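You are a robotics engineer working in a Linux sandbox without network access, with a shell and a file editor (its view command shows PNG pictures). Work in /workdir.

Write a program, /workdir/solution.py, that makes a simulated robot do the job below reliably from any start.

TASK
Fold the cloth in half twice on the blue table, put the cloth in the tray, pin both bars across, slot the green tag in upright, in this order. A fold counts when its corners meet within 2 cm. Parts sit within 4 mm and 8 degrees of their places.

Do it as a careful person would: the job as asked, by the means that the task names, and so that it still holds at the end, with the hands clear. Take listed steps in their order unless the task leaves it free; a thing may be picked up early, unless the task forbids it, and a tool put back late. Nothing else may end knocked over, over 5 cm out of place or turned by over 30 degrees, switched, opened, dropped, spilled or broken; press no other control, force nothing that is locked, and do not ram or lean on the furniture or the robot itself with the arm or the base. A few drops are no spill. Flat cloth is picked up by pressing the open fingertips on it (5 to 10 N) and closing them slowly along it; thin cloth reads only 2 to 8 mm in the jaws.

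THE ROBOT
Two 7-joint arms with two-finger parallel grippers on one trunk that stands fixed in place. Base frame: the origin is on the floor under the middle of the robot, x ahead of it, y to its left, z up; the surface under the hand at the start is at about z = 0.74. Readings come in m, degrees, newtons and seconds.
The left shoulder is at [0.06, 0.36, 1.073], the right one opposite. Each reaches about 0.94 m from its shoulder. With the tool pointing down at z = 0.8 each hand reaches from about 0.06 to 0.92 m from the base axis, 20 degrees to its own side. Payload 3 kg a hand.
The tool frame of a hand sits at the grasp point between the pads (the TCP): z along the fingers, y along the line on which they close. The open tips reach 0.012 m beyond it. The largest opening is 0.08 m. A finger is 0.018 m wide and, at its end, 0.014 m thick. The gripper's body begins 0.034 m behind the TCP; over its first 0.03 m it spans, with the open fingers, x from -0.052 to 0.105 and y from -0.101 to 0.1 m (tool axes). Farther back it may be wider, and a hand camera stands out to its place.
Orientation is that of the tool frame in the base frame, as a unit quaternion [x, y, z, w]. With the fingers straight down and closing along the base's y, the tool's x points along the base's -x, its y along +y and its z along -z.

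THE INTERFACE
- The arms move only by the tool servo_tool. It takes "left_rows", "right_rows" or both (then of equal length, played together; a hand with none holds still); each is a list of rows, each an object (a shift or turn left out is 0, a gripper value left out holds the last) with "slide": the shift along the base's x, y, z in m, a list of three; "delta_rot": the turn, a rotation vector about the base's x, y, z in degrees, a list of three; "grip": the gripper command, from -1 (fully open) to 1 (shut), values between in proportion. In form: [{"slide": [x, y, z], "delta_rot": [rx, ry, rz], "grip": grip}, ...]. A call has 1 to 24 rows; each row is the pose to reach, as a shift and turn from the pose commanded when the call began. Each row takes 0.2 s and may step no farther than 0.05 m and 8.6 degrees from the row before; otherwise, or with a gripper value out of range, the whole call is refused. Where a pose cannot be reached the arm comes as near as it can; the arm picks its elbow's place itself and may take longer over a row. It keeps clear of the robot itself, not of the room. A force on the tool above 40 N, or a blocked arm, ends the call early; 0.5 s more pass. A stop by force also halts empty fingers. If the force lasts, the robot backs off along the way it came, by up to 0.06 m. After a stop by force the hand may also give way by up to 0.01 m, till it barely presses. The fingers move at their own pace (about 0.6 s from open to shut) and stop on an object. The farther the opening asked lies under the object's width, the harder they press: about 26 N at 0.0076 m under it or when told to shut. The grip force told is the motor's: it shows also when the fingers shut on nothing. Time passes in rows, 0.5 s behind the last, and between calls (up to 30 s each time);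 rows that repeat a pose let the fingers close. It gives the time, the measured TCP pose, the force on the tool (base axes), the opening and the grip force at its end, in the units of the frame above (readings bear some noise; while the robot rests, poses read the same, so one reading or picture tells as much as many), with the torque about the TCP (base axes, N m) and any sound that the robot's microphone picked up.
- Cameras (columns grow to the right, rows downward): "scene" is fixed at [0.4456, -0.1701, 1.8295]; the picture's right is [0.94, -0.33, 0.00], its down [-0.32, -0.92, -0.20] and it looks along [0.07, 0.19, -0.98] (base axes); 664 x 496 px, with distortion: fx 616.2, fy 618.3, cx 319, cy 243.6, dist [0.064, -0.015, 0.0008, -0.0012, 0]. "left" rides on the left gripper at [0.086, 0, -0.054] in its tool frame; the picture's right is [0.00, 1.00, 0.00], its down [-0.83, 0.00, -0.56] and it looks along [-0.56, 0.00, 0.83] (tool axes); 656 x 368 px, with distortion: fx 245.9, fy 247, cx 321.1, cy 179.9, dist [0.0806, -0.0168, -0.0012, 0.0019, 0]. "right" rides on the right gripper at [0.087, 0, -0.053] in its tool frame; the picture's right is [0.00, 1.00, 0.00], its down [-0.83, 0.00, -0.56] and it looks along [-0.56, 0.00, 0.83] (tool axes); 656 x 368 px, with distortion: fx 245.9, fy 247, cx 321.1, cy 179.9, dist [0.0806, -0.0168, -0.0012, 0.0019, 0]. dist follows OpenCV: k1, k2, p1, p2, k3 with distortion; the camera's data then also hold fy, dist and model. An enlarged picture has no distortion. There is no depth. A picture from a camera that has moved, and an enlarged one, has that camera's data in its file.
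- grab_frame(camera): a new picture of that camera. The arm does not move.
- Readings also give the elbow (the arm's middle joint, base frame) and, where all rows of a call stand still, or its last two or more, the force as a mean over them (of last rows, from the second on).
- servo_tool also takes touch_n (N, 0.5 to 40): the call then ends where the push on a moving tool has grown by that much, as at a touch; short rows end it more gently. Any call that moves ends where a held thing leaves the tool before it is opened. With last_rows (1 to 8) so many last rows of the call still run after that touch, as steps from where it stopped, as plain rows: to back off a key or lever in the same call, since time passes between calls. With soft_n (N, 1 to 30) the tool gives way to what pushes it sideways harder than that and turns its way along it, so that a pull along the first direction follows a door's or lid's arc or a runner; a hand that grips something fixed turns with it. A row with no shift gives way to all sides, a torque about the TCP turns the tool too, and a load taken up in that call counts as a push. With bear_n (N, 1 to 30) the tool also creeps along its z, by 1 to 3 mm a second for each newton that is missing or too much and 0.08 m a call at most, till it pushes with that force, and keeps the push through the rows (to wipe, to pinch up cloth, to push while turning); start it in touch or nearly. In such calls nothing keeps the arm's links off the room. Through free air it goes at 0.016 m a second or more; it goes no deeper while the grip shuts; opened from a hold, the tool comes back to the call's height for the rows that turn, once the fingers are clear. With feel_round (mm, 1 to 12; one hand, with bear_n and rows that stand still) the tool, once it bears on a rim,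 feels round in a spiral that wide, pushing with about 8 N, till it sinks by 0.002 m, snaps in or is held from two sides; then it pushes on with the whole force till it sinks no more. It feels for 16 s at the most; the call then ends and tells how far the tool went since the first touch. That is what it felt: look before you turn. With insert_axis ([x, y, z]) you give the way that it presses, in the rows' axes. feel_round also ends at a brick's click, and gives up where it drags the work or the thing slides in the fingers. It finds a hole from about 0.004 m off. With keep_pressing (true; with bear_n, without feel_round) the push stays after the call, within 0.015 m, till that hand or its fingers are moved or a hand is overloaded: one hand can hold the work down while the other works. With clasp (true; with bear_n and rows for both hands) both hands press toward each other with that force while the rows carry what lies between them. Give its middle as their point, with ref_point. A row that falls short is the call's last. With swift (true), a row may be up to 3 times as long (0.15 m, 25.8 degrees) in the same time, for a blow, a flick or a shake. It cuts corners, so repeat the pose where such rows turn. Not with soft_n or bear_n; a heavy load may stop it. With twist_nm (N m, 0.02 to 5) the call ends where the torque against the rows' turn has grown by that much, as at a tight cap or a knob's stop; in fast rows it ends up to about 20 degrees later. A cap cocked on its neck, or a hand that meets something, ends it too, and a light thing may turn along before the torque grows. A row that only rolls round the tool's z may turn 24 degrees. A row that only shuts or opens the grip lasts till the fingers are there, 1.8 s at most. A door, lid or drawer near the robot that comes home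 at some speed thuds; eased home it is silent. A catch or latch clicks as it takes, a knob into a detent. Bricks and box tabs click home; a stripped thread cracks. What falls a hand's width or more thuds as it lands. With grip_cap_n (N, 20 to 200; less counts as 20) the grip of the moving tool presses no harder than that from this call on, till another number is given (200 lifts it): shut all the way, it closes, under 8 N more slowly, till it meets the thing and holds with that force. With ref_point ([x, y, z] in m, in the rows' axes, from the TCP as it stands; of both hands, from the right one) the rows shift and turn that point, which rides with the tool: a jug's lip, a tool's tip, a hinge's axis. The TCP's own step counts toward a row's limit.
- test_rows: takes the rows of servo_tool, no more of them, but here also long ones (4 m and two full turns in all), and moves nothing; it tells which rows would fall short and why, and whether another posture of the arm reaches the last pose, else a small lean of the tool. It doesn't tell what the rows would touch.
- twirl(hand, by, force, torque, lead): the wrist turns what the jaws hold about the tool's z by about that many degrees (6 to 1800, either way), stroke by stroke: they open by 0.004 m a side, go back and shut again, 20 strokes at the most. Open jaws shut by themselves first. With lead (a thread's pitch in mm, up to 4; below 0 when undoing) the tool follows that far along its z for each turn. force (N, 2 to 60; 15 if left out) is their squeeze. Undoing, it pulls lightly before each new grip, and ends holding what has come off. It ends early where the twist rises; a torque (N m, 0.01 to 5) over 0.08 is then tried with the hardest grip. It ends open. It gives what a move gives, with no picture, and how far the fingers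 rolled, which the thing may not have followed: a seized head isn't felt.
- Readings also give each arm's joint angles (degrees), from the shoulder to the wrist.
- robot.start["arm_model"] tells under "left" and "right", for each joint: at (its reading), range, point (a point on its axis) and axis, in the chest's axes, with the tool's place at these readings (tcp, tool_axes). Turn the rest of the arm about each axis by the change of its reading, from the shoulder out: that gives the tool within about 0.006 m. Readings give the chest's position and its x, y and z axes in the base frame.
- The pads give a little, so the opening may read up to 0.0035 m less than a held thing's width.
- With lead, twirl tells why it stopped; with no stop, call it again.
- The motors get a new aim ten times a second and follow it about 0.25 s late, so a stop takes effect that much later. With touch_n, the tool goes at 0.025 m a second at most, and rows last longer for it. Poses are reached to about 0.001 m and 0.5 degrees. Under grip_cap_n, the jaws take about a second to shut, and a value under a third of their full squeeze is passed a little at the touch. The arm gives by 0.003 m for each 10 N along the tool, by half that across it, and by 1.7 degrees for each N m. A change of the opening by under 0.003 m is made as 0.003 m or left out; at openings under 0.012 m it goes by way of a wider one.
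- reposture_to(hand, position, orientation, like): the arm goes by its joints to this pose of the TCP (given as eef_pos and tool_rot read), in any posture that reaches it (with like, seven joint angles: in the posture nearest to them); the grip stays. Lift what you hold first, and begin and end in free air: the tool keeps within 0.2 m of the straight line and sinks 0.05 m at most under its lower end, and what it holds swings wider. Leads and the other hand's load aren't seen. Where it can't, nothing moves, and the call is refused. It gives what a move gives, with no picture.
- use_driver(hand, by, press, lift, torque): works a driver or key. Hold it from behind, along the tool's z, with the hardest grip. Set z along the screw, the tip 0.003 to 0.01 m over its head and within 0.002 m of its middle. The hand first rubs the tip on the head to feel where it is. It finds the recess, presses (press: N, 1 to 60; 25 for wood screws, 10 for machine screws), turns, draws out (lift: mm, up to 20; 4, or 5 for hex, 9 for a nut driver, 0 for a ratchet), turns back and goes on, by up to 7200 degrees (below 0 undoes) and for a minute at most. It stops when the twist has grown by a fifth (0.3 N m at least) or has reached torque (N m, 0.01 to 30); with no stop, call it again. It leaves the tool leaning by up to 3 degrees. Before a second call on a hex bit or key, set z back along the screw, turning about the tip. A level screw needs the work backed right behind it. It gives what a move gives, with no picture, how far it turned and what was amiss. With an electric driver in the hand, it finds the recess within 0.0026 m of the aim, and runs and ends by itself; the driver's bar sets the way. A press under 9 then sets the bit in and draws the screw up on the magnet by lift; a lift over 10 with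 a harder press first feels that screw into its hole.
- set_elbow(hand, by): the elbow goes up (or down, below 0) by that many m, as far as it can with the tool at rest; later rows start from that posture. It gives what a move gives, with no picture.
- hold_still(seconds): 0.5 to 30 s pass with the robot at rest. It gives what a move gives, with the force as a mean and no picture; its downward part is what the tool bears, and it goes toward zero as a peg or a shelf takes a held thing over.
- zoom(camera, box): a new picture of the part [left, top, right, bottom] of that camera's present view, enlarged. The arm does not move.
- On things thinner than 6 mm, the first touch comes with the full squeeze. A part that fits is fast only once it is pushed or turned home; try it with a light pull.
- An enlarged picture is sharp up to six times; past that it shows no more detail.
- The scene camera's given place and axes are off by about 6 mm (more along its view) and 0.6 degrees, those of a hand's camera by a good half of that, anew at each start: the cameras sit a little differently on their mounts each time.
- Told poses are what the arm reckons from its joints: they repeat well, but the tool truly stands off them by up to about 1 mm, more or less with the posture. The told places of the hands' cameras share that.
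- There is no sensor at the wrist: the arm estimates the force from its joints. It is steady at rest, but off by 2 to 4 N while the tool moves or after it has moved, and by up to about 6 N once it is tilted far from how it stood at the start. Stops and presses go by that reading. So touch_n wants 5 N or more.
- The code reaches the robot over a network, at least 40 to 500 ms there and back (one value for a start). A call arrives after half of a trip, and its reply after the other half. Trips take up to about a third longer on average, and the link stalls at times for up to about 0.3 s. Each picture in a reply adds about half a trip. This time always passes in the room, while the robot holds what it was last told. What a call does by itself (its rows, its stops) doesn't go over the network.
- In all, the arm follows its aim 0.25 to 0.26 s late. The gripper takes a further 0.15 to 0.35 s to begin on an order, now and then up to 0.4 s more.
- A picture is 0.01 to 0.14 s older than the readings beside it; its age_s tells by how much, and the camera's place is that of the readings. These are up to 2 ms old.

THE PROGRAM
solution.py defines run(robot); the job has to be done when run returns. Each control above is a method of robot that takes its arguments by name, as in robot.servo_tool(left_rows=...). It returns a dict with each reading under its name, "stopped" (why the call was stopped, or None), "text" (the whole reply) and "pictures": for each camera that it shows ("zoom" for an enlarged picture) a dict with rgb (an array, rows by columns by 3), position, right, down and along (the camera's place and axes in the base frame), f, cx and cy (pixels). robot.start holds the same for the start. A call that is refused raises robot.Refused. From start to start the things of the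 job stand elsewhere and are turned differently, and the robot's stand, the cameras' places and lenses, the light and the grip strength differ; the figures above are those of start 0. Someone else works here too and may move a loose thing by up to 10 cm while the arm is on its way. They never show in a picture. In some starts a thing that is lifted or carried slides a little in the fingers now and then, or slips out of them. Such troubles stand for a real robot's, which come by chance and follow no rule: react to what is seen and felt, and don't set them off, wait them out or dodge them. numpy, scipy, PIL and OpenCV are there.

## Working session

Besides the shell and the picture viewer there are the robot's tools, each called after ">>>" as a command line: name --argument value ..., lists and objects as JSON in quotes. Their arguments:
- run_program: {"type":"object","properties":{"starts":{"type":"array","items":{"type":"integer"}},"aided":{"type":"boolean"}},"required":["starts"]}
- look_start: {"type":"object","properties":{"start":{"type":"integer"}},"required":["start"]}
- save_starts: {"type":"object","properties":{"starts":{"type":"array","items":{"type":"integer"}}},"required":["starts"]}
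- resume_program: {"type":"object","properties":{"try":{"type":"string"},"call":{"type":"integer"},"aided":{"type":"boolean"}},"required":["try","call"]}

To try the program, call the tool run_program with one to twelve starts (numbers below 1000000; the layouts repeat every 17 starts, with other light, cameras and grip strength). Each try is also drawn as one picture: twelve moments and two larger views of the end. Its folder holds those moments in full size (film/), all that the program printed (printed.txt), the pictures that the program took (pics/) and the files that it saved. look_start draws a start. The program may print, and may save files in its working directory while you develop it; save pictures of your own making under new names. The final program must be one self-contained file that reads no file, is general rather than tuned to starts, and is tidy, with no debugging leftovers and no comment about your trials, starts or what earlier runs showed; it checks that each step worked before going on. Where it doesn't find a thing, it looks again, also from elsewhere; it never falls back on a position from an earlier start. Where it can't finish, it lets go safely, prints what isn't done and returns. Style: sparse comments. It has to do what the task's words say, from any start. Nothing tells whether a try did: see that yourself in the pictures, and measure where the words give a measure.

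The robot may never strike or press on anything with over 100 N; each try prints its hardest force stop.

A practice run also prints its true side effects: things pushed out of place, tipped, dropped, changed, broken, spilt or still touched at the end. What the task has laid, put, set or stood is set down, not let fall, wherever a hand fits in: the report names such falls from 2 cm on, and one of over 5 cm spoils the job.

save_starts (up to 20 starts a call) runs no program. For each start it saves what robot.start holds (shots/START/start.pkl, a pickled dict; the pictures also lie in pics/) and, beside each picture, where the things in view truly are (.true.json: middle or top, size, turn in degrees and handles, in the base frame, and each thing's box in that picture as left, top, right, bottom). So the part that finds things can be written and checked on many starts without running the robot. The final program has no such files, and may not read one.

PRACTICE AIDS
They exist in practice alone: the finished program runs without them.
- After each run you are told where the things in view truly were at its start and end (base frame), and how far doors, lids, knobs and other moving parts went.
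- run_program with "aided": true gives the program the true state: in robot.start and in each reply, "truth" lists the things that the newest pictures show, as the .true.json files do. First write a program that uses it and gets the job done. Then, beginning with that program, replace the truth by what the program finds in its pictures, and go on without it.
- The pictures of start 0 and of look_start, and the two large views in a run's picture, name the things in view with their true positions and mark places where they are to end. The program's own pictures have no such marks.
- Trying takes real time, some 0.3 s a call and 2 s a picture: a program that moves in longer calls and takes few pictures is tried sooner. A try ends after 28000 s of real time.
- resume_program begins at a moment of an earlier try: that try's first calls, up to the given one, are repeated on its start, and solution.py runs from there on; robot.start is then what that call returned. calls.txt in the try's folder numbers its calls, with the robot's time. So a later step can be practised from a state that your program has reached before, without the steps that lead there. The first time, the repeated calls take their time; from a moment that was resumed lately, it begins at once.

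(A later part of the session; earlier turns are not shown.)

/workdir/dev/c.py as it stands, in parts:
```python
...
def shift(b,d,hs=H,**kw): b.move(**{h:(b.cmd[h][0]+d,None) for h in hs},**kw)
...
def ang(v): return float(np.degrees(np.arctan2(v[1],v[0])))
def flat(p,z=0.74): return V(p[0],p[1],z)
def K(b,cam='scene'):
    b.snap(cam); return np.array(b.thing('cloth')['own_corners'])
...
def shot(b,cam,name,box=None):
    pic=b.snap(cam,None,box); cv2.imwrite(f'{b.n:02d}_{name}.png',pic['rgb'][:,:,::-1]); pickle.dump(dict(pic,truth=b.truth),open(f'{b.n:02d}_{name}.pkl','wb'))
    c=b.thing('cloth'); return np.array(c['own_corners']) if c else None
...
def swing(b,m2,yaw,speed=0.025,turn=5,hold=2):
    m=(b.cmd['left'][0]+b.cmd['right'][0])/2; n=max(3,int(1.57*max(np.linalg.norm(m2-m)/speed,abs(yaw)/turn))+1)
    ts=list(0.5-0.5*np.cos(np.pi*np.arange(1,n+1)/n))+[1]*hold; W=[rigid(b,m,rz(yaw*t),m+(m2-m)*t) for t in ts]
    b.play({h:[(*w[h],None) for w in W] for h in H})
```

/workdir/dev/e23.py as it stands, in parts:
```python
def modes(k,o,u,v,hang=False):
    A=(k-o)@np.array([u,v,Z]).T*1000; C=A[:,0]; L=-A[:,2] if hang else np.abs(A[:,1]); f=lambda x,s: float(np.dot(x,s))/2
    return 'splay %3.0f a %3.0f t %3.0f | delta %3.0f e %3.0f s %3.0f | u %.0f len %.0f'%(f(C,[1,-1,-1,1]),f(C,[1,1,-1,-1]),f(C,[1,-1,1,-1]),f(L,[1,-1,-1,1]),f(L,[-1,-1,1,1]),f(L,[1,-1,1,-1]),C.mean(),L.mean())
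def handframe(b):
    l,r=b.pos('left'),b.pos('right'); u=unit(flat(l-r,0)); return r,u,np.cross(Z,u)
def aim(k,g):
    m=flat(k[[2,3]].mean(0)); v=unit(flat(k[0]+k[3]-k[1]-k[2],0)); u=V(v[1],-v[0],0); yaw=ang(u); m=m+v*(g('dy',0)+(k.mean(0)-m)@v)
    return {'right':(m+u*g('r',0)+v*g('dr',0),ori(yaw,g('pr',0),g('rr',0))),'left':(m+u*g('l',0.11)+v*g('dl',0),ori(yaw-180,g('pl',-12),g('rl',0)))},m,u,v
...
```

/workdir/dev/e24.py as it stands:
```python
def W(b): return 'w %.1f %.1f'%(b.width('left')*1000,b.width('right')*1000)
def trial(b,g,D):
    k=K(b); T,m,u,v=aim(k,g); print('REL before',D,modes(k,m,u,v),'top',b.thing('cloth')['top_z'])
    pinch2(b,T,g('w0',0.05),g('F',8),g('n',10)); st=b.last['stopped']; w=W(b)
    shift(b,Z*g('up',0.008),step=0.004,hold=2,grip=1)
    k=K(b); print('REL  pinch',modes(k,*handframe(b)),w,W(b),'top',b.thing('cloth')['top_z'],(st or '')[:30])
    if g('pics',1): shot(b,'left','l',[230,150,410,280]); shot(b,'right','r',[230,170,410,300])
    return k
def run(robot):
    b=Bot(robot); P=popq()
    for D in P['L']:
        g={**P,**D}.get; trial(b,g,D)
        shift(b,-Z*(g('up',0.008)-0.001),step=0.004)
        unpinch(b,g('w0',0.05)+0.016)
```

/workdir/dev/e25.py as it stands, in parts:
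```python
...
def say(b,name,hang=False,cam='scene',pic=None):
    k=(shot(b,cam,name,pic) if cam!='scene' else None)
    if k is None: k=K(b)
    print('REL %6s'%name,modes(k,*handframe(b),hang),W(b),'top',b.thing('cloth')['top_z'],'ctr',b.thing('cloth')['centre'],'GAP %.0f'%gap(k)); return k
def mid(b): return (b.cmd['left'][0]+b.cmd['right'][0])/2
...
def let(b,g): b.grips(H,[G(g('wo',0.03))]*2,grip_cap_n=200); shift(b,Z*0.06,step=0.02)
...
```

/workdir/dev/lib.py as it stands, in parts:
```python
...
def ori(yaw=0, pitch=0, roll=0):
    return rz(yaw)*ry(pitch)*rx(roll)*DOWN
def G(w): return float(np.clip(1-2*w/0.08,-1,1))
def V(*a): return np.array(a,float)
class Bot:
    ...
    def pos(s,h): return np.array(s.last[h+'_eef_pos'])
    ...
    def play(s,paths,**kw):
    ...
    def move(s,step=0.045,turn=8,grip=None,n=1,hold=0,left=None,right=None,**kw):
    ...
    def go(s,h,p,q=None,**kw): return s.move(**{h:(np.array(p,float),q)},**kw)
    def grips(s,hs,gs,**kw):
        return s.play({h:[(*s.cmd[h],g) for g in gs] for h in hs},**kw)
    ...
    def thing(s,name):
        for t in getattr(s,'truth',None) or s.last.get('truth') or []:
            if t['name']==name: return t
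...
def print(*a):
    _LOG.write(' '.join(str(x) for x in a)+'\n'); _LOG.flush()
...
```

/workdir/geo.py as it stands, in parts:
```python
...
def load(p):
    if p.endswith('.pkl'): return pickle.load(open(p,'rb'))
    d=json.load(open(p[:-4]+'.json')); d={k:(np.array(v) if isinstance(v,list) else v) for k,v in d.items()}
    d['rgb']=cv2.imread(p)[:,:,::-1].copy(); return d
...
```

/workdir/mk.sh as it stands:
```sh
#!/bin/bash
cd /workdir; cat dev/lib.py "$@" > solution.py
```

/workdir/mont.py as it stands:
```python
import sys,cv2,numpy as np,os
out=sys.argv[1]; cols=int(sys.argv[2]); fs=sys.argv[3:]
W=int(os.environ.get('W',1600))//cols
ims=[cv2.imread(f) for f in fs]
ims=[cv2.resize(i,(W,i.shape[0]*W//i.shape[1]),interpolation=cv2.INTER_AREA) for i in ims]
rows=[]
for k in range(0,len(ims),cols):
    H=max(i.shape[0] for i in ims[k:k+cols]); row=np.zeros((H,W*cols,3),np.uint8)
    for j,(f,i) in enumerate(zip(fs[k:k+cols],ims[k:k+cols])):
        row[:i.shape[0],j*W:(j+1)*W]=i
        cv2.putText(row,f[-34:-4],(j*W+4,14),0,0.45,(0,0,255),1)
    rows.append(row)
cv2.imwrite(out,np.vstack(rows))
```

```bash
cd /workdir && cat dev/e10.py; echo ------; cat dev/e11.py; echo; ls runs; cat runs/011*/log.txt 2>/dev/null | cut -c1-220 | tail -50; cat shots/0/pics/000_scene.true.json | python3 -c "
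import json,sys
d=json.load(sys.stdin)
for t in (d if isinstance(d,list) else d.get('things',d)): print(json.dumps(t)[:900])"
```

```text
def bars(b):
    return sorted([t for t in b.truth if t['name']=='keeper bar'],key=lambda t:t['centre'][0])
def lay(b,g):
    b.snap('scene'); h='right'
    t=bars(b)[0]; u=V(np.cos(np.radians(t['yaw'])),np.sin(np.radians(t['yaw'])),0); u*=np.sign(u[1])
    c=np.array(b.thing('cloth')['own_corners']); c[:,2]=0.74
    l=c[[0,3]].mean(0); r=c[[1,2]].mean(0); m=(l+r)/2
    ey=unit(l-r); ex=V(ey[1],-ey[0],0); yaw=np.degrees(np.arctan2(ex[1],ex[0]))
    p=V(*t['centre'][:2],0.7545)-u*0.06; q=ori(np.degrees(np.arctan2(-u[1],-u[0])))
    b.go(h,p+Z*0.08,q,grip=G(0.05)); b.go(h,p,step=0.02); b.grips([h],[1],grip_cap_n=60)
    b.go(h,p+Z*0.04,step=0.02); e=m+ex*(0.012+0.185)+Z*0.0145
    b.go(h,e+Z*0.04,ori(yaw)); b.go(h,e+Z*0.0005,step=0.01); b.grips([h],[G(0.05)]); b.go(h,e+Z*0.1)
    T={'left':(l-ey*0.03-ex*0.105+Z*0.0135,ori(yaw+90)),'right':(r+ey*0.03-ex*0.105+Z*0.0135,ori(yaw-90))}
    b.move(**{h:(p+Z*0.08,q) for h,(p,q) in T.items()},grip=G(0.05))
    b.move(**{h:(p+Z*0.001,q) for h,(p,q) in T.items()},step=0.015)
    b.grips(H,[G(0.05*(1-i/6)) for i in range(7)],grip_cap_n=40)
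    rel(b,'tube',m)
    b.move(**{h:(b.cmd[h][0]+Z*0.16+ex*0.1,None) for h in H},step=0.012)
    shift(b,ex*0.19,step=0.02,hold=2)
    rel(b,'hang1',m)
    drape(b,H,-ex,0.15,0.762)
    rel(b,'end1',m)
    b.grips(H,[G(0.04)]*2); shift(b,Z*0.08,step=0.025)
    b.move(left=(V(0.45,0.2,0.95),ori(-90,0)),right=(e+Z*0.1,ori(yaw)))
    rel(b,'over',m,'right')
def rod(b,g):
    h='right'; b.snap(h)
    t=bars(b)[0]; print(t); u=V(np.cos(np.radians(t['yaw'])),np.sin(np.radians(t['yaw'])),0); u*=np.sign(u[0]); ey=V(-u[1],u[0],0)
    p=V(*t['centre'][:2],0.7545)+u*0.075; q=ori(np.degrees(np.arctan2(u[1],u[0])))
    b.go(h,p+Z*0.08,q,grip=G(0.05)); b.go(h,p,step=0.02); b.grips([h],[1],grip_cap_n=60)
    b.go(h,p+Z*g('lift',0.19),step=0.012); d=ey*g('d2',-1)
    b.go(h,b.cmd[h][0]-u*0.12-d*0.09,step=0.015,hold=3); o=b.cmd[h][0]*V(1,1,0)+Z*0.74-u*0.1
    rel(b,'hang2',o,h); rel(b,'hang2',o)
    drape(b,[h],d,g('run',0.175),0.759,24)
    rel(b,'end2',o,h)
    b.go(h,b.cmd[h][0]+Z*0.016,step=0.01) if g('raise_') else None
    p=b.cmd[h][0]
    b.go(h,p+u*0.04,step=0.01)
    b.go(h,p+u*0.16+Z*0.03,step=0.01)
    rel(b,'out',o,h)
def run(robot):
    b=Bot(robot); t0=time.time(); P=popq(); g=P.get
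    if not g('skip'): lay(b,g)
    rod(b,g)
    print('real',time.time()-t0)
------
def bars(b):
    return sorted([t for t in b.truth if t['name']=='keeper bar'],key=lambda t:t['centre'][0])
def score(b,name,u,d):
    b.snap('right'); c=b.thing('cloth')
    if c is None: b.snap('left'); c=b.thing('cloth')
    k=np.array(c['own_corners']); g=max(np.linalg.norm(k[i]-k[j]) for i in range(4) for j in range(i))
    A=(k-k.mean(0))@np.array([u,-d,Z]).T*1000
    print('REL',name,A.round().astype(int).tolist(),'splay %.1f delta %.1f'%tuple(((A[0]+A[3]-A[1]-A[2])/2)[[0,2 if 'hang' in name else 1]]),'top',c['top_z'],'ctr',c['centre'],'maxgap %.0f'%(g*1000))
def run(robot):
    b=Bot(robot); t0=time.time(); P=popq(); g=P.get; ex=V(1,0,0); ey=V(0,1,0)
    m=(b.cmd['left'][0]+b.cmd['right'][0])/2; r=rz(g('dyaw',0))
    b.move(**{h:(m+r.apply(b.cmd[h][0]-m)+V(g('dx',0)-0.04,g('dy',0),-0.012),r*b.cmd[h][1]) for h in H},step=0.015,hold=2)
    drape(b,H,-ex,0.115,0.762,16)
    b.grips(H,[G(0.04)]*2); shift(b,Z*0.08,step=0.025)
    b.snap('left'); t=bars(b)[0]; rel(b,'over',V(*t['centre'][:2],0.74))
    h='right'; u=ex; p=V(*t['centre'][:2],0.7545)+u*0.085; q=ori(t['yaw'])
    b.move(left=(V(0.5,0.42,1.0),ori(-20)),right=(p+Z*0.08,q),grip=G(0.05))
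    b.go(h,p,step=0.02); b.grips([h],[1],grip_cap_n=60)
    b.go(h,p+Z*0.19,step=g('v',0.012))
    score(b,'hang',ex,-ey)
    u=-ey; d=-ex; q=ori(-90)
    b.go(h,V(0.64,-0.26,0.945),q,step=0.02,turn=5,hold=2)
    drape(b,[h],d,g('run',0.19),0.759,24)
    score(b,'table',u,d)
    b.go(h,b.cmd[h][0]+Z*0.19-d*0.15,step=0.012)
    score(b,'hang',u,d)
    b.go(h,b.cmd[h][0]+Z*0.06,step=0.02)
    b.go(h,V(0.635,0.215-0.135,1.0),step=0.02,hold=2); b.go(h,V(0.635,0.215-0.135,0.955),ori(-90,-9),step=0.015)
    drape(b,[h],d,0.175,0.7985,24)
    score(b,'tray',u,d)
    b.go(h,b.cmd[h][0]+(u+Z*0.158)*0.17,step=0.008)
    score(b,'out',u,d)
    b.go(h,V(0.5,-0.25,0.9),ori(-90)); b.scene('scene',[0.545,0.215,0.74],0.15)
    print('real',time.time()-t0)

002_start0
003_start0
004_start0
005_start0
006_start0
007_start0
008_start0
009_start0
010_start0
011_start0
012_start0
013_start0
014_start0
015_start0
016_start0
017_start0
018_start0
019_start0
020_start0
021_start0
022_start0
023_start0
024_start0
025_start0
025_start1
025_start2
026_start0
027_start0
028_start0
029_start0
030_start0
031_start0
032_start0
033_start0
034_start0
035_start0
036_start0
036_start17
037_start17
038_start0
039_start0
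040_start0
040_start17
041_start17
042_start17
043_start17
044_start17
045_start17
046_start17
047_start17
048_start17
t=42.0 l p=[0.4052 0.0231 0.7581] c=[0.4052 0.0233 0.7585] F=[ 0.5  0.7 -0.4] w=0.0302 gf=0.1 | r p=[ 0.4052 -0.2766  0.759 ] c=[ 0.4052 -0.2765  0.7589] F=[-1.9 -1.4  0. ] w=0.0302 gf=0.0 
t=43.0 l p=[0.4053 0.0233 0.7572] c=[0.4052 0.0233 0.7575] F=[ 1.   0.4 -0.7] w=0.0302 gf=0.1 | r p=[ 0.4056 -0.2762  0.757 ] c=[ 0.4052 -0.2765  0.7575] F=[-2.2 -1.2  0.4] w=0.0302 gf=0.1 
t=45.3 l p=[0.3708 0.0228 0.7573] c=[0.3702 0.0233 0.7575] F=[ 0.8  0.5 -0.7] w=0.0302 gf=0.1 | r p=[ 0.371  -0.276   0.7568] c=[ 0.3702 -0.2765  0.7575] F=[-1.4 -2.3 -0.1] w=0.0302 gf=0.1 
iron cloth [[0.514, 0.058, 0.741], [0.513, -0.301, 0.741], [0.516, -0.311, 0.742], [0.514, 0.049, 0.743]] top 0.756 open 0.55 ctr [0.456, -0.129, 0.742]
t=46.9 l p=[0.3699 0.0235 0.817 ] c=[0.3702 0.0233 0.8175] F=[-0.1  2.3  0.4] w=0.0302 gf=0.0 | r p=[ 0.3706 -0.2765  0.8167] c=[ 0.3702 -0.2765  0.8175] F=[ 0.7  0.2 -0.6] w=0.0302 gf=0.1 
ironed cloth [[0.514, 0.058, 0.741], [0.513, -0.301, 0.741], [0.516, -0.311, 0.742], [0.514, 0.049, 0.743]] top 0.756 open 0.54 ctr [0.456, -0.129, 0.742]
t=52.9 l p=[ 0.4598 -0.0005  0.8797] c=[0.46 0.   0.88] F=[-0.1 -0.2 -0.9] w=0.0302 gf=0.0 | r p=[ 0.4504 -0.3799  0.8801] c=[ 0.45 -0.38  0.88] F=[-1.4  0.4 -1.2] w=0.0302 gf=0.1 
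TRY 0.08 8
t=54.8 l p=[ 0.4543 -0.1266  0.8192] c=[ 0.4543 -0.1263  0.82  ] F=[0.3 0.9 0.8] w=0.0796 gf=0.0 
t=56.1 l p=[ 0.4542 -0.1263  0.7657] c=[ 0.4543 -0.1263  0.766 ] F=[-0.8 -0.4  0.8] w=0.0796 gf=0.0 
t=58.5 l p=[ 0.4545 -0.1268  0.7544] c=[ 0.4545 -0.1268  0.7544] F=[ 0.4  0.2 -0.3] w=0.0796 gf=0.1 stopped in row 8 (left hand): the force on the tool changed by as much as was asked; the c
t=71.0 l p=[ 0.4555 -0.1273  0.7542] c=[ 0.4555 -0.1273  0.7542] F=[-0.5  0.1  7.8] w=0.0068 gf=11.4 
pinch2 cloth [[0.516, 0.023, 0.741], [0.516, -0.267, 0.741], [0.519, -0.276, 0.742], [0.516, 0.013, 0.743]] top 0.78 open 0.42 ctr [0.458, -0.129, 0.745]
t=74.9 l p=[ 0.4543 -0.1262  0.9142] c=[ 0.4555 -0.1273  0.9192] F=[ 1.2  0.3 -0.5] w=0.0044 gf=5.2 
t=76.6 l p=[ 0.4542 -0.1862  0.9143] c=[ 0.4556 -0.1873  0.9192] F=[ 0.7  0.9 -0.6] w=0.0044 gf=4.5 
hang2 cloth [[0.506, -0.176, 0.744], [0.498, -0.186, 0.749], [0.509, -0.189, 0.751], [0.513, -0.175, 0.762]] top 0.931 open 0.07 ctr [0.454, -0.185, 0.841]
hang2 cloth [[0.506, -0.182, 0.744], [0.498, -0.19, 0.749], [0.509, -0.192, 0.751], [0.513, -0.181, 0.762]] top 0.931 open 0.07 ctr [0.454, -0.186, 0.841]
t=82.9 l p=[0.4541 0.0132 0.7608] c=[0.4553 0.0127 0.765 ] F=[1.4 0.9 1.2] w=0.0046 gf=5.8 
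end2 cloth [[0.507, -0.138, 0.741], [0.5, -0.137, 0.743], [0.512, -0.136, 0.743], [0.515, -0.109, 0.741]] top 0.78 open 0.24 ctr [0.454, -0.045, 0.748]
t=85.2 l p=[0.4542 0.0135 0.7606] c=[0.4553 0.0127 0.765 ] F=[ 1.4  0.9 -0.3] w=0.0395 gf=0.0 
t=86.5 l p=[0.4542 0.014  0.8203] c=[0.4553 0.0127 0.825 ] F=[ 0.2  1.1 -0.6] w=0.0395 gf=0.1 
t=89.7 l p=[0.4484 0.5014 0.9956] c=[0.45 0.5  1.  ] F=[ 1.2  0.7 -0.4] w=0.0395 gf=0.1 | r p=[ 0.4496 -0.5503  0.9994] c=[ 0.45 -0.55  1.  ] F=[-0.4  1.5 -1. ] w=0.0302 gf=0.1 
scene cloth [[0.507, -0.138, 0.741], [0.501, -0.137, 0.742], [0.513, -0.136, 0.743], [0.515, -0.109, 0.741]] top 0.776 open 0.28 ctr [0.454, -0.042, 0.746]
GAPS ['10:6', '20:7', '21:12', '30:30', '31:31', '32:27']
real 150.44685339927673
{"name": "cloth", "centre": [0.53, -0.129, 0.741], "corners": [[0.395, 0.058, 0.741], [0.396, -0.302, 0.742], [0.656, -0.311, 0.741], [0.655, 0.049, 0.741]], "top_z": 0.743, "own_corners": [[0.395, 0.058, 0.741], [0.396, -0.302, 0.742], [0.656, -0.311, 0.741], [0.655, 0.049, 0.741]], "lies_open": 1.0, "box": [256, 224, 472, 458]}
{"name": "blue table", "top": [0.649, 0.315, 0.74], "size": [1.31, 0.578], "yaw": -90.0}
{"name": "tray", "top": [0.545, 0.215, 0.744], "size": [0.204, 0.254], "yaw": -90.0}
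{"name": "keeper bar", "centre": [0.703, -0.179, 0.748], "size": [0.25, 0.022, 0.016], "yaw": -86.0, "tilt": 0, "foot_top_z": [0.74, 0.756], "box": [429, 266, 509, 406]}
{"name": "keeper bar", "centre": [0.805, -0.166, 0.748], "size": [0.25, 0.022, 0.016], "yaw": -99.0, "tilt": 0, "foot_top_z": [0.74, 0.756], "box": [493, 235, 546, 381]}
{"name": "green tag", "centre": [0.705, 0.03, 0.78], "size": [0.05, 0.004, 0.07], "yaw": -90.0, "tilt": 0, "foot_top_z": [0.745, 0.815], "box": [417, 200, 435, 235]}
{"name": "tray", "centre": [0.539, 0.215, 0.767], "size": [0.244, 0.272, 0.055], "yaw": -90.0, "tilt": 0, "foot_top_z": [0.74, 0.795], "box": [219, 84, 391, 235]}
{"name": "leaflet", "centre": [0.843, 0.325, 0.873], "size": [0.42, 0.193, 0.265], "yaw": -90.0, "tilt": 0, "foot_top_z": [0.74, 1.005], "box": [366, -19, 556, 174]}
{"name": "swatch pad", "centre": [0.6, 0.415, 0.752], "size": [0.093, 0.053, 0.025], "yaw": -180.0, "tilt": 0, "foot_top_z": [0.74, 0.765], "box": [276, 42, 324, 79]}
{"name": "binding roll", "centre": [0.46, 0.415, 0.756], "size": [0.054, 0.054, 0.032], "yaw": 90.0, "tilt": 0, "foot_top_z": [0.74, 0.772], "box": [210, 61, 242, 97]}
{"name": "red tag", "centre": [0.765, 0.03, 0.78], "size": [0.05, 0.004, 0.07], "yaw": -90.0, "tilt": 0, "foot_top_z": [0.745, 0.815], "box": [449, 188, 469, 224]}
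{"name": "brown mailer right inner wall", "centre": [0.52, 0.514, 0.741], "handles": [[0.52, 0.493, 0.741]], "moves": "turns", "axis": [-1.0, 0.0, 0.0], "pivot": [0.52, 0.542, 0.741], "now": 0.0, "shut_open": [90.0, 0.0]}
{"name": "brown mailer right wall top", "centre": [0.52, 0.545, 0.741], "moves": "turns", "axis": [-1.0, 0.0, 0.0], "pivot": [0.52, 0.549, 0.741], "now": 0.0, "shut_open": [90.0, 0.0]}
{"name": "brown mailer right back ear", "centre": [0.612, 0.582, 0.741], "handles": [[0.608, 0.558, 0.741]], "moves": "turns", "axis": [-1.0, 0.0, 0.0], "pivot": [0.614, 0.61, 0.741], "now": 0.0, "shut_open": [90.0, 0.0]}
{"name": "brown mailer right outer wall", "centre": [0.52, 0.578, 0.741], "moves": "turns", "axis": [-1.0, 0.0, 0.0], "pivot": [0.52, 0.607, 0.741], "now": 0.0, "shut_open": [90.0, 0.0]}
```

View /workdir/start0/pics/000_scene.png

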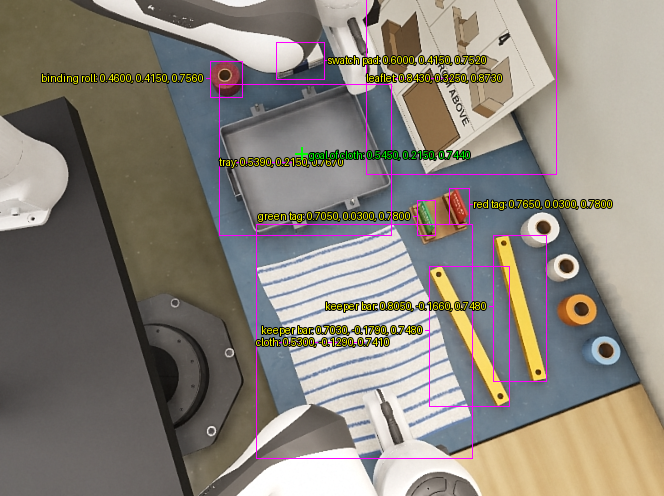

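```bash
cd /workdir && for r in 012 013 014 015 016 017 018 019 020 021 022 023 024; do echo "== $r"; grep -hE "PARAMS|REL|GAPS" runs/${r}_start0/log.txt 2>/dev/null | cut -c1-230 | head -12; done; ls -la --time-style=full-iso dev | awk '{print $7,$9}' | sort | cut -c1-8,19-; ls -ld --time-style=full-iso runs/* | awk '{print $7,$9}' | cut -c1-8,19- | paste - - - -
```

```text
== 012
PARAMS {'cap': 40}
REL pinch [[60, 149, 1], [59, -140, 1], [64, -145, 3], [61, 139, 3]] top 0.777 maxgap 294
REL hang [[55, -11, 16], [46, -16, 22], [51, -19, 21], [61, -10, 36]] top 0.941 maxgap 21
REL end [[58, -34, 1], [45, -54, 2], [51, -59, 1], [63, -47, 3]] top 0.779 maxgap 26
REL free [[58, -34, 1], [45, -53, 2], [51, -59, 1], [63, -47, 3]] top 0.768 maxgap 26
== 013
PARAMS {'cap': 40, 'inset': 0.03, 'dy': 0.008, 'run': 0.17}
REL pinch [[44, 141, 1], [41, -154, 1], [51, -156, 2], [46, 126, 2]] top 0.776 maxgap 297
REL hang [[35, 19, 21], [32, 1, 1], [42, 4, 14], [38, 18, 41]] top 0.941 maxgap 44
REL end [[38, -21, 6], [25, 1, 1], [43, -26, 1], [43, -38, 5]] top 0.788 maxgap 43
REL free [[38, -20, 6], [25, 1, 1], [43, -26, 1], [43, -38, 5]] top 0.793 maxgap 43
== 014
PARAMS {'cap': 40, 'inset': 0.045, 'dy': 0.008, 'w0': 0.06, 'run': 0.15, 'lift': 0.17}
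REL pinch [[54, 147, 1], [46, -160, 1], [59, -159, 1], [53, 137, 3]] top 0.775 maxgap 307
REL hang [[45, 11, 14], [35, -17, 1], [56, 3, 8], [47, 11, 30]] top 0.933 maxgap 42
REL end [[47, -2, 19], [37, -16, 1], [55, 0, 9], [51, -17, 18]] top 0.786 maxgap 25
REL free [[47, -2, 20], [37, -16, 1], [54, 0, 9], [51, -17, 19]] top 0.775 maxgap 26
== 015
PARAMS {'across': 0}
REL pinch [[59, 296, 1], [55, -28, 1], [61, -35, 3], [59, 287, 3]] top 0.767 maxgap 331
REL hang [[32, 22, 1], [-46, -88, 142], [57, -23, 257], [46, -30, 3]] top 1.046 maxgap 261
REL hang [[32, 22, 1], [-40, -87, 141], [57, -23, 257], [46, -28, 3]] top 1.046 maxgap 261
REL half [[32, 21, 1], [-127, 117, 3], [51, 193, 53], [39, -36, 2]] top 0.847 maxgap 235
REL end [[22, 23, 1], [-137, 79, -8], [35, 68, 17], [43, -43, 1]] top 0.787 maxgap 218
REL open [[20, 10, 1], [-138, 76, -8], [38, 61, 12], [40, -56, 2]] top 0.775 maxgap 222
REL free [[19, 10, 1], [-138, 75, -8], [38, 61, 12], [40, -56, 2]] top 0.775 maxgap 221
== 016
PARAMS {'across': 1, 'press': 1}
REL pinch [[59, 338, 1], [31, -9, 1], [34, -18, 8], [62, 326, 2]] top 0.763 maxgap 357
REL hang [[36, -28, 31], [4, -38, 309], [9, -52, 314], [40, -28, 46]] top 1.1 maxgap 285
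REL hang [[45, -27, 32], [4, -38, 309], [9, -52, 314], [48, -26, 47]] top 1.1 maxgap 285
REL half [[23, 34, 1], [-10, 179, 110], [3, 167, 114], [62, 53, 3]] top 0.899 maxgap 184
REL end [[25, 31, 1], [-1, 65, 1], [11, 45, 1], [66, 53, 2]] top 0.794 maxgap 68
REL open [[42, 34, 1], [11, 65, 1], [30, 39, 1], [74, 58, 2]] top 0.792 maxgap 63
REL free [[43, 33, 1], [11, 64, 2], [27, 33, 1], [74, 58, 2]] top 0.792 maxgap 63
== 017
PARAMS {'tilt': -10}
REL pinch1 [[-132, 165, 1], [-131, -156, 2], [129, -166, 1], [128, 158, 1]] top 0.761 maxgap 422
REL hang1 [[-137, 91, 7], [-127, 85, 10], [133, 68, 9], [120, 117, 13]] top 0.927 maxgap 271
REL end1 [[-139, 70, 2], [-126, 63, 1], [134, 64, 1], [120, 77, 1]] top 0.8 maxgap 273
REL free1 [[-137, 64, 2], [-124, 58, 1], [136, 67, 1], [122, 79, 1]] top 0.755 maxgap 273
REL pinch2 [[-136, -3, 2], [-123, -9, 1], [137, 0, 1], [123, 12, 1]] top 0.755 maxgap 273
REL pinch2 [[-136, -3, 2], [-123, -9, 1], [137, 0, 1], [123, 12, 1]] top 0.755 maxgap 273
REL hang2 [[-136, -3, 2], [-123, -9, 1], [137, 0, 1], [123, 12, 1]] top 0.755 maxgap 273
REL hang2 [[-136, -3, 2], [-123, -9, 1], [137, 0, 1], [123, 12, 1]] top 0.755 maxgap 273
REL end2 [[-136, -3, 2], [-123, -9, 1], [137, 0, 1], [123, 12, 1]] top 0.755 maxgap 273
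REL free2 [[-136, -3, 2], [-123, -9, 1], [137, 0, 1], [123, 12, 1]] top 0.755 maxgap 273
== 018
PARAMS {'cap': 40, 'inset': 0.072, 'lift': 0.19, 'run': 0.2, 'w0': 0.07, 'dy': 0.002}
REL pinch [[52, 166, 1], [68, -159, 1], [74, -163, 3], [51, 148, 3]] top 0.783 maxgap 330
REL hang [[39, 18, 13], [51, -5, 20], [69, 4, 31], [34, 15, 37]] top 0.952 maxgap 38
REL end [[37, -26, 1], [39, -39, 1], [71, -55, 1], [32, -45, 5]] top 0.784 maxgap 45
REL free [[37, -25, 1], [39, -39, 1], [71, -54, 1], [32, -43, 5]] top 0.77 maxgap 45
== 019
PARAMS {'cap': 40, 'inset': 0.085, 'lift': 0.19, 'run': 0.2, 'w0': 0.07, 'dy': 0.002}
REL pinch [[59, 169, 1], [78, -158, 1], [85, -162, 2], [61, 153, 3]] top 0.776 maxgap 332
REL hang [[15, 11, 8], [47, 0, 13], [55, 2, 21], [22, 10, 28]] top 0.951 maxgap 43
REL end [[19, -23, 1], [31, -38, 2], [62, -56, 1], [27, -38, 4]] top 0.774 maxgap 54
REL free [[25, -6, 1], [37, -22, 2], [67, -41, 1], [32, -22, 3]] top 0.774 maxgap 55
== 020
PARAMS {'cap': 40, 'inset': 0.06, 'lift': 0.19, 'run': 0.2, 'w0': 0.07, 'dy': 0.005, 'tilt': -20}
REL pinch [[62, 148, 1], [58, -157, 1], [67, -157, 2], [62, 138, 3]] top 0.773 maxgap 305
REL hang [[54, -4, 31], [35, -8, 6], [59, -31, 27], [58, 8, 49]] top 0.955 maxgap 51
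REL end [[59, -57, 1], [30, -43, 2], [65, -72, 1], [65, -71, 3]] top 0.779 maxgap 45
REL free [[58, -40, 1], [28, -28, 2], [64, -56, 1], [64, -54, 3]] top 0.78 maxgap 46
== 021
PARAMS {'tilt': -10, 'skip': 1, 'e': 0.125, 'a': 0.025, 'lift': 0.135, 'run': 0.15}
REL pinch2 [[-109, -1, 3], [-102, -12, 1], [110, 5, 1], [89, 12, 1]] top 0.766 maxgap 219
REL pinch2 [[-109, -1, 3], [-102, -12, 1], [110, 5, 1], [89, 12, 1]] top 0.766 maxgap 219
REL hang2 [[21, 16, 38], [31, -16, 18], [54, 2, 20], [56, 7, 43]] top 0.894 maxgap 42
REL hang2 [[26, 16, 37], [37, -15, 17], [62, 2, 21], [60, 8, 44]] top 0.894 maxgap 42
REL end2 [[-57, 14, 1], [-31, -26, 1], [2, -2, 1], [-20, 4, 5]] top 0.773 maxgap 61
REL free2 [[-51, 11, 1], [-25, -29, 1], [11, -9, 1], [-3, -4, 1]] top 0.771 maxgap 65
== 022
PARAMS {'w0': 0.06}
REL pinch [[48, 346, 1], [25, -8, 1], [28, -17, 1], [50, 334, 2]] top 0.761 maxgap 364
REL mid [[-1, 5, 1], [48, -280, 14], [-16, -226, 129], [2, -7, 2]] top 0.896 maxgap 289
REL mid [[-1, 5, 1], [47, -278, 12], [-16, -226, 129], [2, -7, 2]] top 0.896 maxgap 287
REL end [[-1, 5, 1], [73, -148, 1], [-10, -60, 49], [2, -7, 2]] top 0.789 maxgap 169
REL end [[-1, 5, 1], [73, -148, 1], [-10, -60, 49], [2, -7, 2]] top 0.789 maxgap 169
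REL open [[-1, 5, 1], [73, -149, 1], [4, -14, 49], [2, -7, 2]] top 0.789 maxgap 170
REL free [[-1, 5, 1], [73, -149, 1], [10, 7, 13], [2, -7, 2]] top 0.781 maxgap 170
== 023
PARAMS {'d2': -1}
REL tube [[3, 181, 1], [3, -172, 1], [9, -181, 2], [3, 171, 2]] top 0.757 maxgap 362
REL hang1 [[176, 186, 48], [184, -172, 47], [190, -184, 50], [184, 174, 53]] top 0.916 maxgap 370
REL end1 [[144, 182, 1], [145, -171, 1], [149, -182, 2], [144, 171, 3]] top 0.769 maxgap 364
REL over [[144, 182, 1], [145, -171, 1], [149, -181, 2], [145, 170, 3]] top 0.769 maxgap 363
REL hang2 [[31, 20, 37], [21, -16, 44], [31, -16, 39], [36, 27, 53]] top 0.954 maxgap 46
REL hang2 [[32, 24, 37], [22, -11, 44], [31, -11, 39], [36, 28, 53]] top 0.954 maxgap 43
REL end2 [[33, -24, 1], [12, -58, 2], [25, -61, 1], [36, -36, 2]] top 0.773 maxgap 40
REL out [[33, -24, 1], [12, -58, 2], [25, -61, 1], [36, -34, 2]] top 0.769 maxgap 40
== 024
PARAMS {'dy': -0.014}
REL over [[3, 158, 1], [-26, -193, 1], [-20, -205, 2], [2, 146, 3]] top 0.77 maxgap 364
REL hang [[1, 16, 12], [-11, -16, -16], [2, -22, -23], [8, 23, 29]] splay 9.0 delta 40.0 top 0.954 ctr [0.582, -0.128, 0.868] maxgap 69
REL table [[7, 6, -1], [-14, -2, 1], [1, -4, -1], [7, 0, 1]] splay 13.0 delta 6.0 top 0.781 ctr [0.513, -0.093, 0.75] maxgap 22
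REL hang [[-2, 15, 12], [-6, -19, -15], [0, -21, -25], [8, 24, 29]] splay 6.0 delta 41.0 top 0.958 ctr [0.595, -0.086, 0.872] maxgap 72
REL tray [[5, -3, -1], [-9, 6, 1], [-1, 16, -1], [4, -18, 2]] splay 9.5 delta -21.5 top 0.801 ctr [0.527, 0.261, 0.758] maxgap 34
REL out [[5, -4, -1], [-9, 6, 1], [-1, 15, -1], [4, -18, 1]] splay 9.5 delta -21.5 top 0.798 ctr [0.527, 0.26, 0.755] maxgap 33
 
04:30:36 e1.py
04:35:44 e3.py
04:41:00 e2.py
04:45:09 e4.py
04:59:47 e5.py
05:08:18 e6.py
05:08:18 ..
05:18:13 e7.py
05:23:34 e8.py
05:24:19 f.py
05:38:54 e9.py
05:42:10 e10.py
05:47:47 e11.py
05:56:27 p1.py
06:06:22 e12.py
06:08:50 e13.py
06:16:25 e15.py
06:18:03 e14.py
06:19:37 lay.py
06:19:56 c.py
06:19:56 e16.py
06:29:20 e17.py
06:37:46 e19.py
06:45:42 e20.py
06:49:04 e21.py
06:49:04 e18.py
07:04:36 e22.py
07:09:41 e23.py
07:15:19 e24.py
07:21:53 lib.py
07:21:53 e25.py
07:25:36 e26.py
07:30:53 e27.py
07:39:40 e28.py
07:44:12 .
07:44:12 e29.py
07:44:28 queue.txt
04:26:38 runs/002_start0	04:30:05 runs/003_start0	04:31:59 runs/004_start0	04:34:47 runs/005_start0
04:40:05 runs/006_start0	04:43:03 runs/007_start0	04:48:39 runs/008_start0	04:53:10 runs/009_start0
04:58:41 runs/010_start0	05:04:31 runs/011_start0	05:10:15 runs/012_start0	05:13:23 runs/013_start0
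05:15:13 runs/014_start0	05:20:10 runs/015_start0	05:22:15 runs/016_start0	05:26:30 runs/017_start0
05:29:36 runs/018_start0	05:31:09 runs/019_start0	05:32:27 runs/020_start0	05:36:23 runs/021_start0
05:40:18 runs/022_start0	05:44:52 runs/023_start0	05:51:19 runs/024_start0	06:01:23 runs/025_start0
06:00:39 runs/025_start1	06:00:01 runs/025_start2	06:08:22 runs/026_start0	06:11:34 runs/027_start0
06:12:34 runs/028_start0	06:14:35 runs/029_start0	06:16:02 runs/030_start0	06:17:45 runs/031_start0
06:19:18 runs/032_start0	06:23:07 runs/033_start0	06:28:45 runs/034_start0	06:32:20 runs/035_start0
06:36:20 runs/036_start0	06:37:04 runs/036_start17	06:43:53 runs/037_start17	06:46:53 runs/038_start0
06:47:59 runs/039_start0	06:51:55 runs/040_start0	06:52:37 runs/040_start17	07:06:36 runs/041_start17
07:14:34 runs/042_start17	07:21:08 runs/043_start17	07:25:06 runs/044_start17	07:30:21 runs/045_start17
07:36:24 runs/046_start17	07:43:12 runs/047_start17	07:49:18 runs/048_start17	
```

```bash
cd /workdir && cat dev/e27.py; cat dev/e28.py; for r in 046 047 048; do echo "== $r"; grep -hE "PARAMS|REL|GAPS" runs/${r}_start17/log.txt 2>/dev/null | cut -c1-200 | head -24; done; ls runs/048_start17; cat res.sh last.sh
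```

```text
GP={}
def pinch2(b,T,w0,F,n=10):
    g=GP['g']; w1=g('w1',0.03); n=int(round((w0-w1)/g('dw',0.005)))
    b.move(**{h:(flat(p,0.785),q) for h,(p,q) in T.items()},grip=G(w0))
    b.move(**{h:(flat(p,0.760 if h=='right' else 0.763),q) for h,(p,q) in T.items()},step=0.013)
    for h in T: b.go(h,b.cmd[h][0]-V(0,0,0.014),step=0.002,touch_n=5)
    b.play({h:[(*b.cmd[h],G(w0))]*4+[(*b.cmd[h],G(w0+(w1-w0)*(i+1)/n)) for i in range(n)] for h in T},bear_n=F,grip_cap_n=200); print('REL    half ',lev(b),(b.last['stopped'] or '')[:60])
    if g('pics',1): shot(b,'left','lh',[230,150,410,280]); shot(b,'right','rh',[230,170,410,300])
    shift(b,Z*g('ease',0.004),step=0.002); n=int(round(w1/0.0075))
    b.grips(H,[G(w1*(1-(i+1)/n)) for i in range(n)]+[1],grip_cap_n=g('cap',40))
def run(robot):
    b=Bot(robot); P=popq()
    for D in P['L']:
        g=GP['g']={**P,**D}.get; trial(b,g,D)
        shift(b,-Z*(g('up',0.008)+0.001),step=0.004)
        unpinch(b,0.08,n=10)
def flare(b,k):
    o,u,v=handframe(b); return (k[0]+k[3]-k[1]-k[2])@v*500
def laypath(b,g,base):
    m=(base['left'][0]+base['right'][0])/2; N=22; out=[]; d=dirv(180+g('obl',0)); z0=m[2]; ze=g('ze',0.762)
    for t in np.arange(0,N+1)/N:
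        x=np.interp(t,g('tx',[0,1]),g('xs',[0,0.19])); z=z0+(ze-z0)*(t**1.3 if 'zs' not in g.__self__ else np.interp(t,g('tx'),g('zs')))
        r=rx(g('tilt',0)*min(1,2.5*(1-t))*1.0)*rz(g('yaw',0)*(1-t))
        c=flat(m+d*x,z)+Z*abs(np.sin(np.radians(g('tilt',0))))*0.05*(1-t)
        out.append({h:(c+r.apply(base[h][0]-m),r*base[h][1]) for h in H})
    return out
def run(robot):
    b=Bot(robot); P=popq(); g=P.get; O=V(0,0,0)
    trial(b,g,{})
    shift(b,Z*0.17,step=0.012,hold=2); k=say(b,'hang',True,'right'); print('REL flare %.0f'%flare(b,k))
    swing(b,O+V(0.63,-0.12,0.935),90-ang(handframe(b)[1])); base=dict(b.cmd)
    for D in P['lays']:
        W_=laypath(b,{**P,**D}.get,base); ease(b,W_[0],hold=3); print('REL',D)
        b.play({h:[(*w[h],1) for w in W_[1:]] for h in H}); say(b,'end')
        if D is P['lays'][-1]: break
        b.play({h:[(*w[h],1) for w in W_[-2::-2]] for h in H})
    let(b,g); say(b,'table',cam='right')
== 046
PARAMS {'r': 0.012, 'pr': -6, 'pl': -6, 'F': 10, 'l': 0.1, 'up': 0.002, 'w0': 0.07, 'L': [{}, {}, {'w0': 0.06, 'w1': 0.02}, {'w0': 0.06, 'w1': 0.02}]}
REL before {} splay  -0 a  -4 t  -2 | delta   0 e   0 s   9 | u -2 len 179 top 0.755
REL    half   l roll -0.11 tq 0.18 Fz 7.1 Fv -1.1 z 6.0 | r roll -0.32 tq 0.11 Fz 8.0 Fv 0.7 z 5.6 | 
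REL  pinch splay -10 a -13 t   1 | delta  -9 e   8 s  13 | u -14 len 155 w 8.4 3.5 w 8.4 3.5 top 0.773 
REL before {} splay   0 a  -8 t   5 | delta  -0 e   3 s  16 | u -4 len 178 top 0.757
REL    half   l roll -0.13 tq -0.07 Fz 9.8 Fv 2.3 z 5.9 | r roll -0.15 tq 0.02 Fz 9.4 Fv -1.1 z 5.6 | 
REL  pinch splay  -8 a -16 t   5 | delta  -9 e   8 s  14 | u -15 len 154 w 7.0 6.7 w 3.5 3.8 top 0.773 stopped in row 3 (left hand): 
REL before {'w0': 0.06, 'w1': 0.02} splay   0 a -14 t   9 | delta   0 e   3 s  19 | u -7 len 176 top 0.756
REL    half   l roll -0.09 tq -0.16 Fz 9.4 Fv -0.8 z 5.4 | r roll 0.20 tq -0.07 Fz 8.1 Fv 0.7 z 6.0 | 
REL  pinch splay   6 a -11 t  10 | delta   2 e   1 s  19 | u -13 len 159 w 3.2 10.7 w 3.2 10.7 top 0.764 
REL before {'w0': 0.06, 'w1': 0.02} splay   0 a -12 t   9 | delta   0 e   1 s  18 | u -6 len 179 top 0.756
REL    half   l roll 0.06 tq -0.11 Fz 9.4 Fv -1.1 z 5.3 | r roll 0.15 tq -0.10 Fz 9.8 Fv 0.1 z 5.4 | 
REL  pinch splay   6 a -11 t   9 | delta   3 e   1 s  17 | u -16 len 159 w 6.1 11.6 w 3.5 10.7 top 0.764 stopped in row 2 (left hand): 
== 047
PARAMS {'r': 0.008, 'pr': -5, 'pl': -6, 'F': 9, 'l': 0.104, 'lays': [{}, {'tilt': 14}, {'tilt': -14}, {'tx': [0, 0.2, 0.45, 1], 'xs': [0, 0.005, 0.04, 0.17], 'zs': [0, 0.15, 0.4, 1]}, {'obl': 20}, {'o
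REL before {} splay  -0 a  -4 t  -2 | delta   0 e   0 s   9 | u -2 len 179 top 0.755
REL  pinch splay -10 a  -7 t  -3 | delta   0 e   2 s   7 | u -11 len 163 w 6.7 4.1 w 4.1 4.1 top 0.766 
REL   hang splay   1 a  -8 t  -3 | delta  -2 e   8 s   9 | u -14 len 175 w 2.0 4.1 top 0.932 ctr [0.515, -0.131, 0.839] GAP 34
REL flare 27
REL {}
REL    end splay   0 a  -9 t  -7 | delta -38 e   6 s   3 | u -7 len 141 w 2.6 2.9 top 0.765 ctr [0.508, -0.117, 0.747] GAP 45
REL {'tilt': 14}
REL    end splay  -1 a -14 t  -5 | delta   7 e -10 s   2 | u 21 len 16 w 2.0 2.9 top 0.949 ctr [0.624, -0.101, 0.854] GAP 41
== 048
PARAMS {'r': 0.008, 'pr': -6, 'pl': -8, 'l': 0.104, 'dy': -0.003}
REL before splay  -0 a  -4 t  -2 | delta   6 e   0 s   9 | u -2 len 179
REL  push splay   4 a  -5 t  -3 | delta   7 e   1 s   8 | u -5 len 147 top 0.773 [ 0.4995 -0.0925  0.757 ] [ 0.5459 -0.1751  0.757 ]
REL  tent splay   4 a  -4 t  -2 | delta   6 e  -0 s   9 | u -5 len 148 top 0.775
REL grasp splay -15 a -11 t   1 | delta  -2 e   5 s  11 | u -3 len 139 w 3.2 3.5 w 3.2 3.5 top 0.776
REL   hang splay  14 a  -2 t   6 | delta  32 e  11 s  11 | u 12 len 173 w 3.2 3.5 top 0.936 ctr [0.524, -0.13, 0.845] GAP 72
REL flare 43
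REL  table splay  15 a  -4 t   2 | delta  21 e   5 s   7 | u 5 len 154 w 30.2 30.2 top 0.777 ctr [0.505, -0.116, 0.747] GAP 32
REL  hang2 splay  -5 a -14 t   7 | delta  40 e   9 s  10 | u 13 len 173 w 3.5 4.3 top 0.974 ctr [0.661, 0.221, 0.879] GAP 58
REL flare 16
REL   tray splay  -2 a -17 t   3 | delta  31 e   6 s   8 | u 17 len 154 w 30.4 30.2 top 0.772 ctr [0.509, 0.223, 0.75] GAP 40
04_lt.pkl
04_lt.png
05_rt.pkl
05_rt.png
07_l.pkl
07_l.png
08_r.pkl
08_r.png
09_hang.pkl
09_hang.png
10_table.pkl
10_table.png
12_tray.pkl
12_tray.png
calls.txt
film
film.png
log.txt
pics
printed.txt
solution.py
#!/bin/bash
for d in $(ls -d /workdir/runs/* | tail -${1:-1}); do echo $d; grep -E "${2:-PARAMS|REL|real}" $d/log.txt | cut -c1-220; done
#!/bin/bash
# usage: last.sh cols [glob] [run]
d=$(ls -d /workdir/runs/${3}* | tail -1); echo $d; cd $d
python3 /workdir/mont.py /workdir/view/a.png ${1:-3} ${2:-[0-9]*.png}
```

```bash
cd /workdir && cat > dev/e30.py <<'EOF'
def flare(b,k):
    o,u,v=handframe(b); return (k[0]+k[3]-k[1]-k[2])@v*500
def ridge(b,g,m,u,v):
    yaw=ang(u); c=m+u*g('cu',0.06); P={'left':g('pushL',0.03),'right':g('pushR',0.0)}; s=g('gapf',0.075)/2
    T={'left':(c+v*(s+(P['left']+P['right'])/2),ori(yaw-90,g('phl',-20))),'right':(c-v*(s+(P['left']+P['right'])/2),ori(yaw+90,g('phr',-20)))}
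    if 'x0' in g.__self__: T={h:(p+v*(g('x0')-(T['left'][0]-c)@v),q) for h,(p,q) in T.items()}
    b.move(**{h:(flat(p,0.83)+(p-c)*0.4,q) for h,(p,q) in T.items()},grip=-1)
    b.move(**{h:(flat(p,0.765),q) for h,(p,q) in T.items()},step=0.025)
    for h in T: b.go(h,b.cmd[h][0]-V(0,0,0.016),step=0.002,touch_n=5)
    n=g('np',12); D={'left':-v*P['left'],'right':v*P['right']}
    b.play({h:[(b.cmd[h][0]+D[h]*min(1,max(0,(i-2)/n)),b.cmd[h][1],None) for i in range(n+4)] for h in T},bear_n=g('Fp',6))
    print('REL  push',modes(K(b),m,u,v),'top',b.thing('cloth')['top_z'],[round(float((b.pos(h)-m)@v*1000)) for h in H])
    b.move(**{h:(b.cmd[h][0]+Z*0.08+(b.cmd[h][0]-c)*V(1,1,0)*0.5,None) for h in T},step=0.02)
    print('REL  tent',modes(K(b),m,u,v),'top',b.thing('cloth')['top_z'])
def grasp(b,g,T):
    w=g('wg',0.06)
    b.move(**{h:(flat(p,0.83),q) for h,(p,q) in T.items()},grip=G(w))
    if g('pics',1): shot(b,'left','lt',[200,130,440,300]); shot(b,'right','rt',[200,130,440,300])
    b.move(**{h:(flat(p,g('zg',0.763)),q) for h,(p,q) in T.items()},step=0.02); n=int(round(w/g('dw',0.006)))
    if g('Fg',5):
        for h in T: b.go(h,b.cmd[h][0]-V(0,0,0.014),step=0.002,touch_n=5)
        b.play({h:[(*b.cmd[h],G(w))]*3+[(*b.cmd[h],G(w*max(0,1-(i+1)/n))) for i in range(n+2)] for h in T},bear_n=g('Fg',5),grip_cap_n=g('cap',40))
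    else: b.grips(H,[G(w*(1-(i+1)/n)) for i in range(n)]+[1],grip_cap_n=g('cap',40))
    w=W(b); st=b.last['stopped']
    shift(b,Z*0.006,step=0.003,hold=2,grip=1)
    print('REL grasp',modes(K(b),*handframe(b)),w,W(b),'top',b.thing('cloth')['top_z'],(st or '')[:40])
    if g('pics',1): shot(b,'left','l',[200,130,440,300]); shot(b,'right','r',[200,130,440,300])
def path(b,pts,step=0.012):
    m=mid(b); pts=np.array([m]+[V(x,m[1],z) for x,z in pts]); s=np.r_[0,np.cumsum(np.linalg.norm(np.diff(pts,axis=0),axis=1))]
    n=int(np.ceil(s[-1]/step)); P=[V(*[np.interp(t,s,pts[:,i]) for i in range(3)]) for t in np.arange(1,n+1)/n*s[-1]]
    b.play({h:[(b.cmd[h][0]+p-m,b.cmd[h][1],1) for p in P] for h in H})
def chain(b,g,O):
    k=K(b); T,m,u,v=aim(k,g); print('REL before',modes(k,m,u,v))
    ridge(b,g,m,u,v); T,m,u,v=aim(K(b),g); grasp(b,g,T)
    if g('stop'): return
    shift(b,Z*0.17,step=0.012,hold=2); k=say(b,'hang',True,'right'); print('REL flare %.0f'%flare(b,k))
    e=O[0]+0.36
    swing(b,V(e-0.03,O[1]-0.09,0.94),90-ang(handframe(b)[1]))
    path(b,[(e-0.03,0.86),(e+0.02,0.83),(e+0.08,0.785),(e+0.14,0.765),(e+0.22,0.761)]); say(b,'end',cam='scene')
    b.grips(H,[G(g('wo',0.014))]*3,grip_cap_n=200); say(b,'table',cam='right'); b.grips(H,[1]*3,grip_cap_n=40)
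    if not g('tray',1): return
    path(b,[(e+0.18,0.83),(e+0.12,0.90),(e+0.07,0.94),(e+0.05,0.97)],0.016)
    swing(b,V(e+0.025,O[1]+0.215,0.97),0); k=say(b,'hang2',True); print('REL flare %.0f'%flare(b,k))
    path(b,[(e+0.025,0.925),(e+0.07,0.905),(e+0.12,0.86),(e+0.17,0.81),(e+0.21,0.785),(e+0.265,0.778)]); say(b,'end')
    let(b,g); say(b,'tray',cam='right')
EOF
./mk.sh dev/c.py dev/e18.py dev/e23.py dev/e24.py dev/e25.py dev/e30.py
echo "r=0.008,pr=-6,pl=-8,l=0.104,pushL=0.03,pushR=0,gapf=0.085,x0=0.033" > dev/queue.txt
```

```text
(no output)
```

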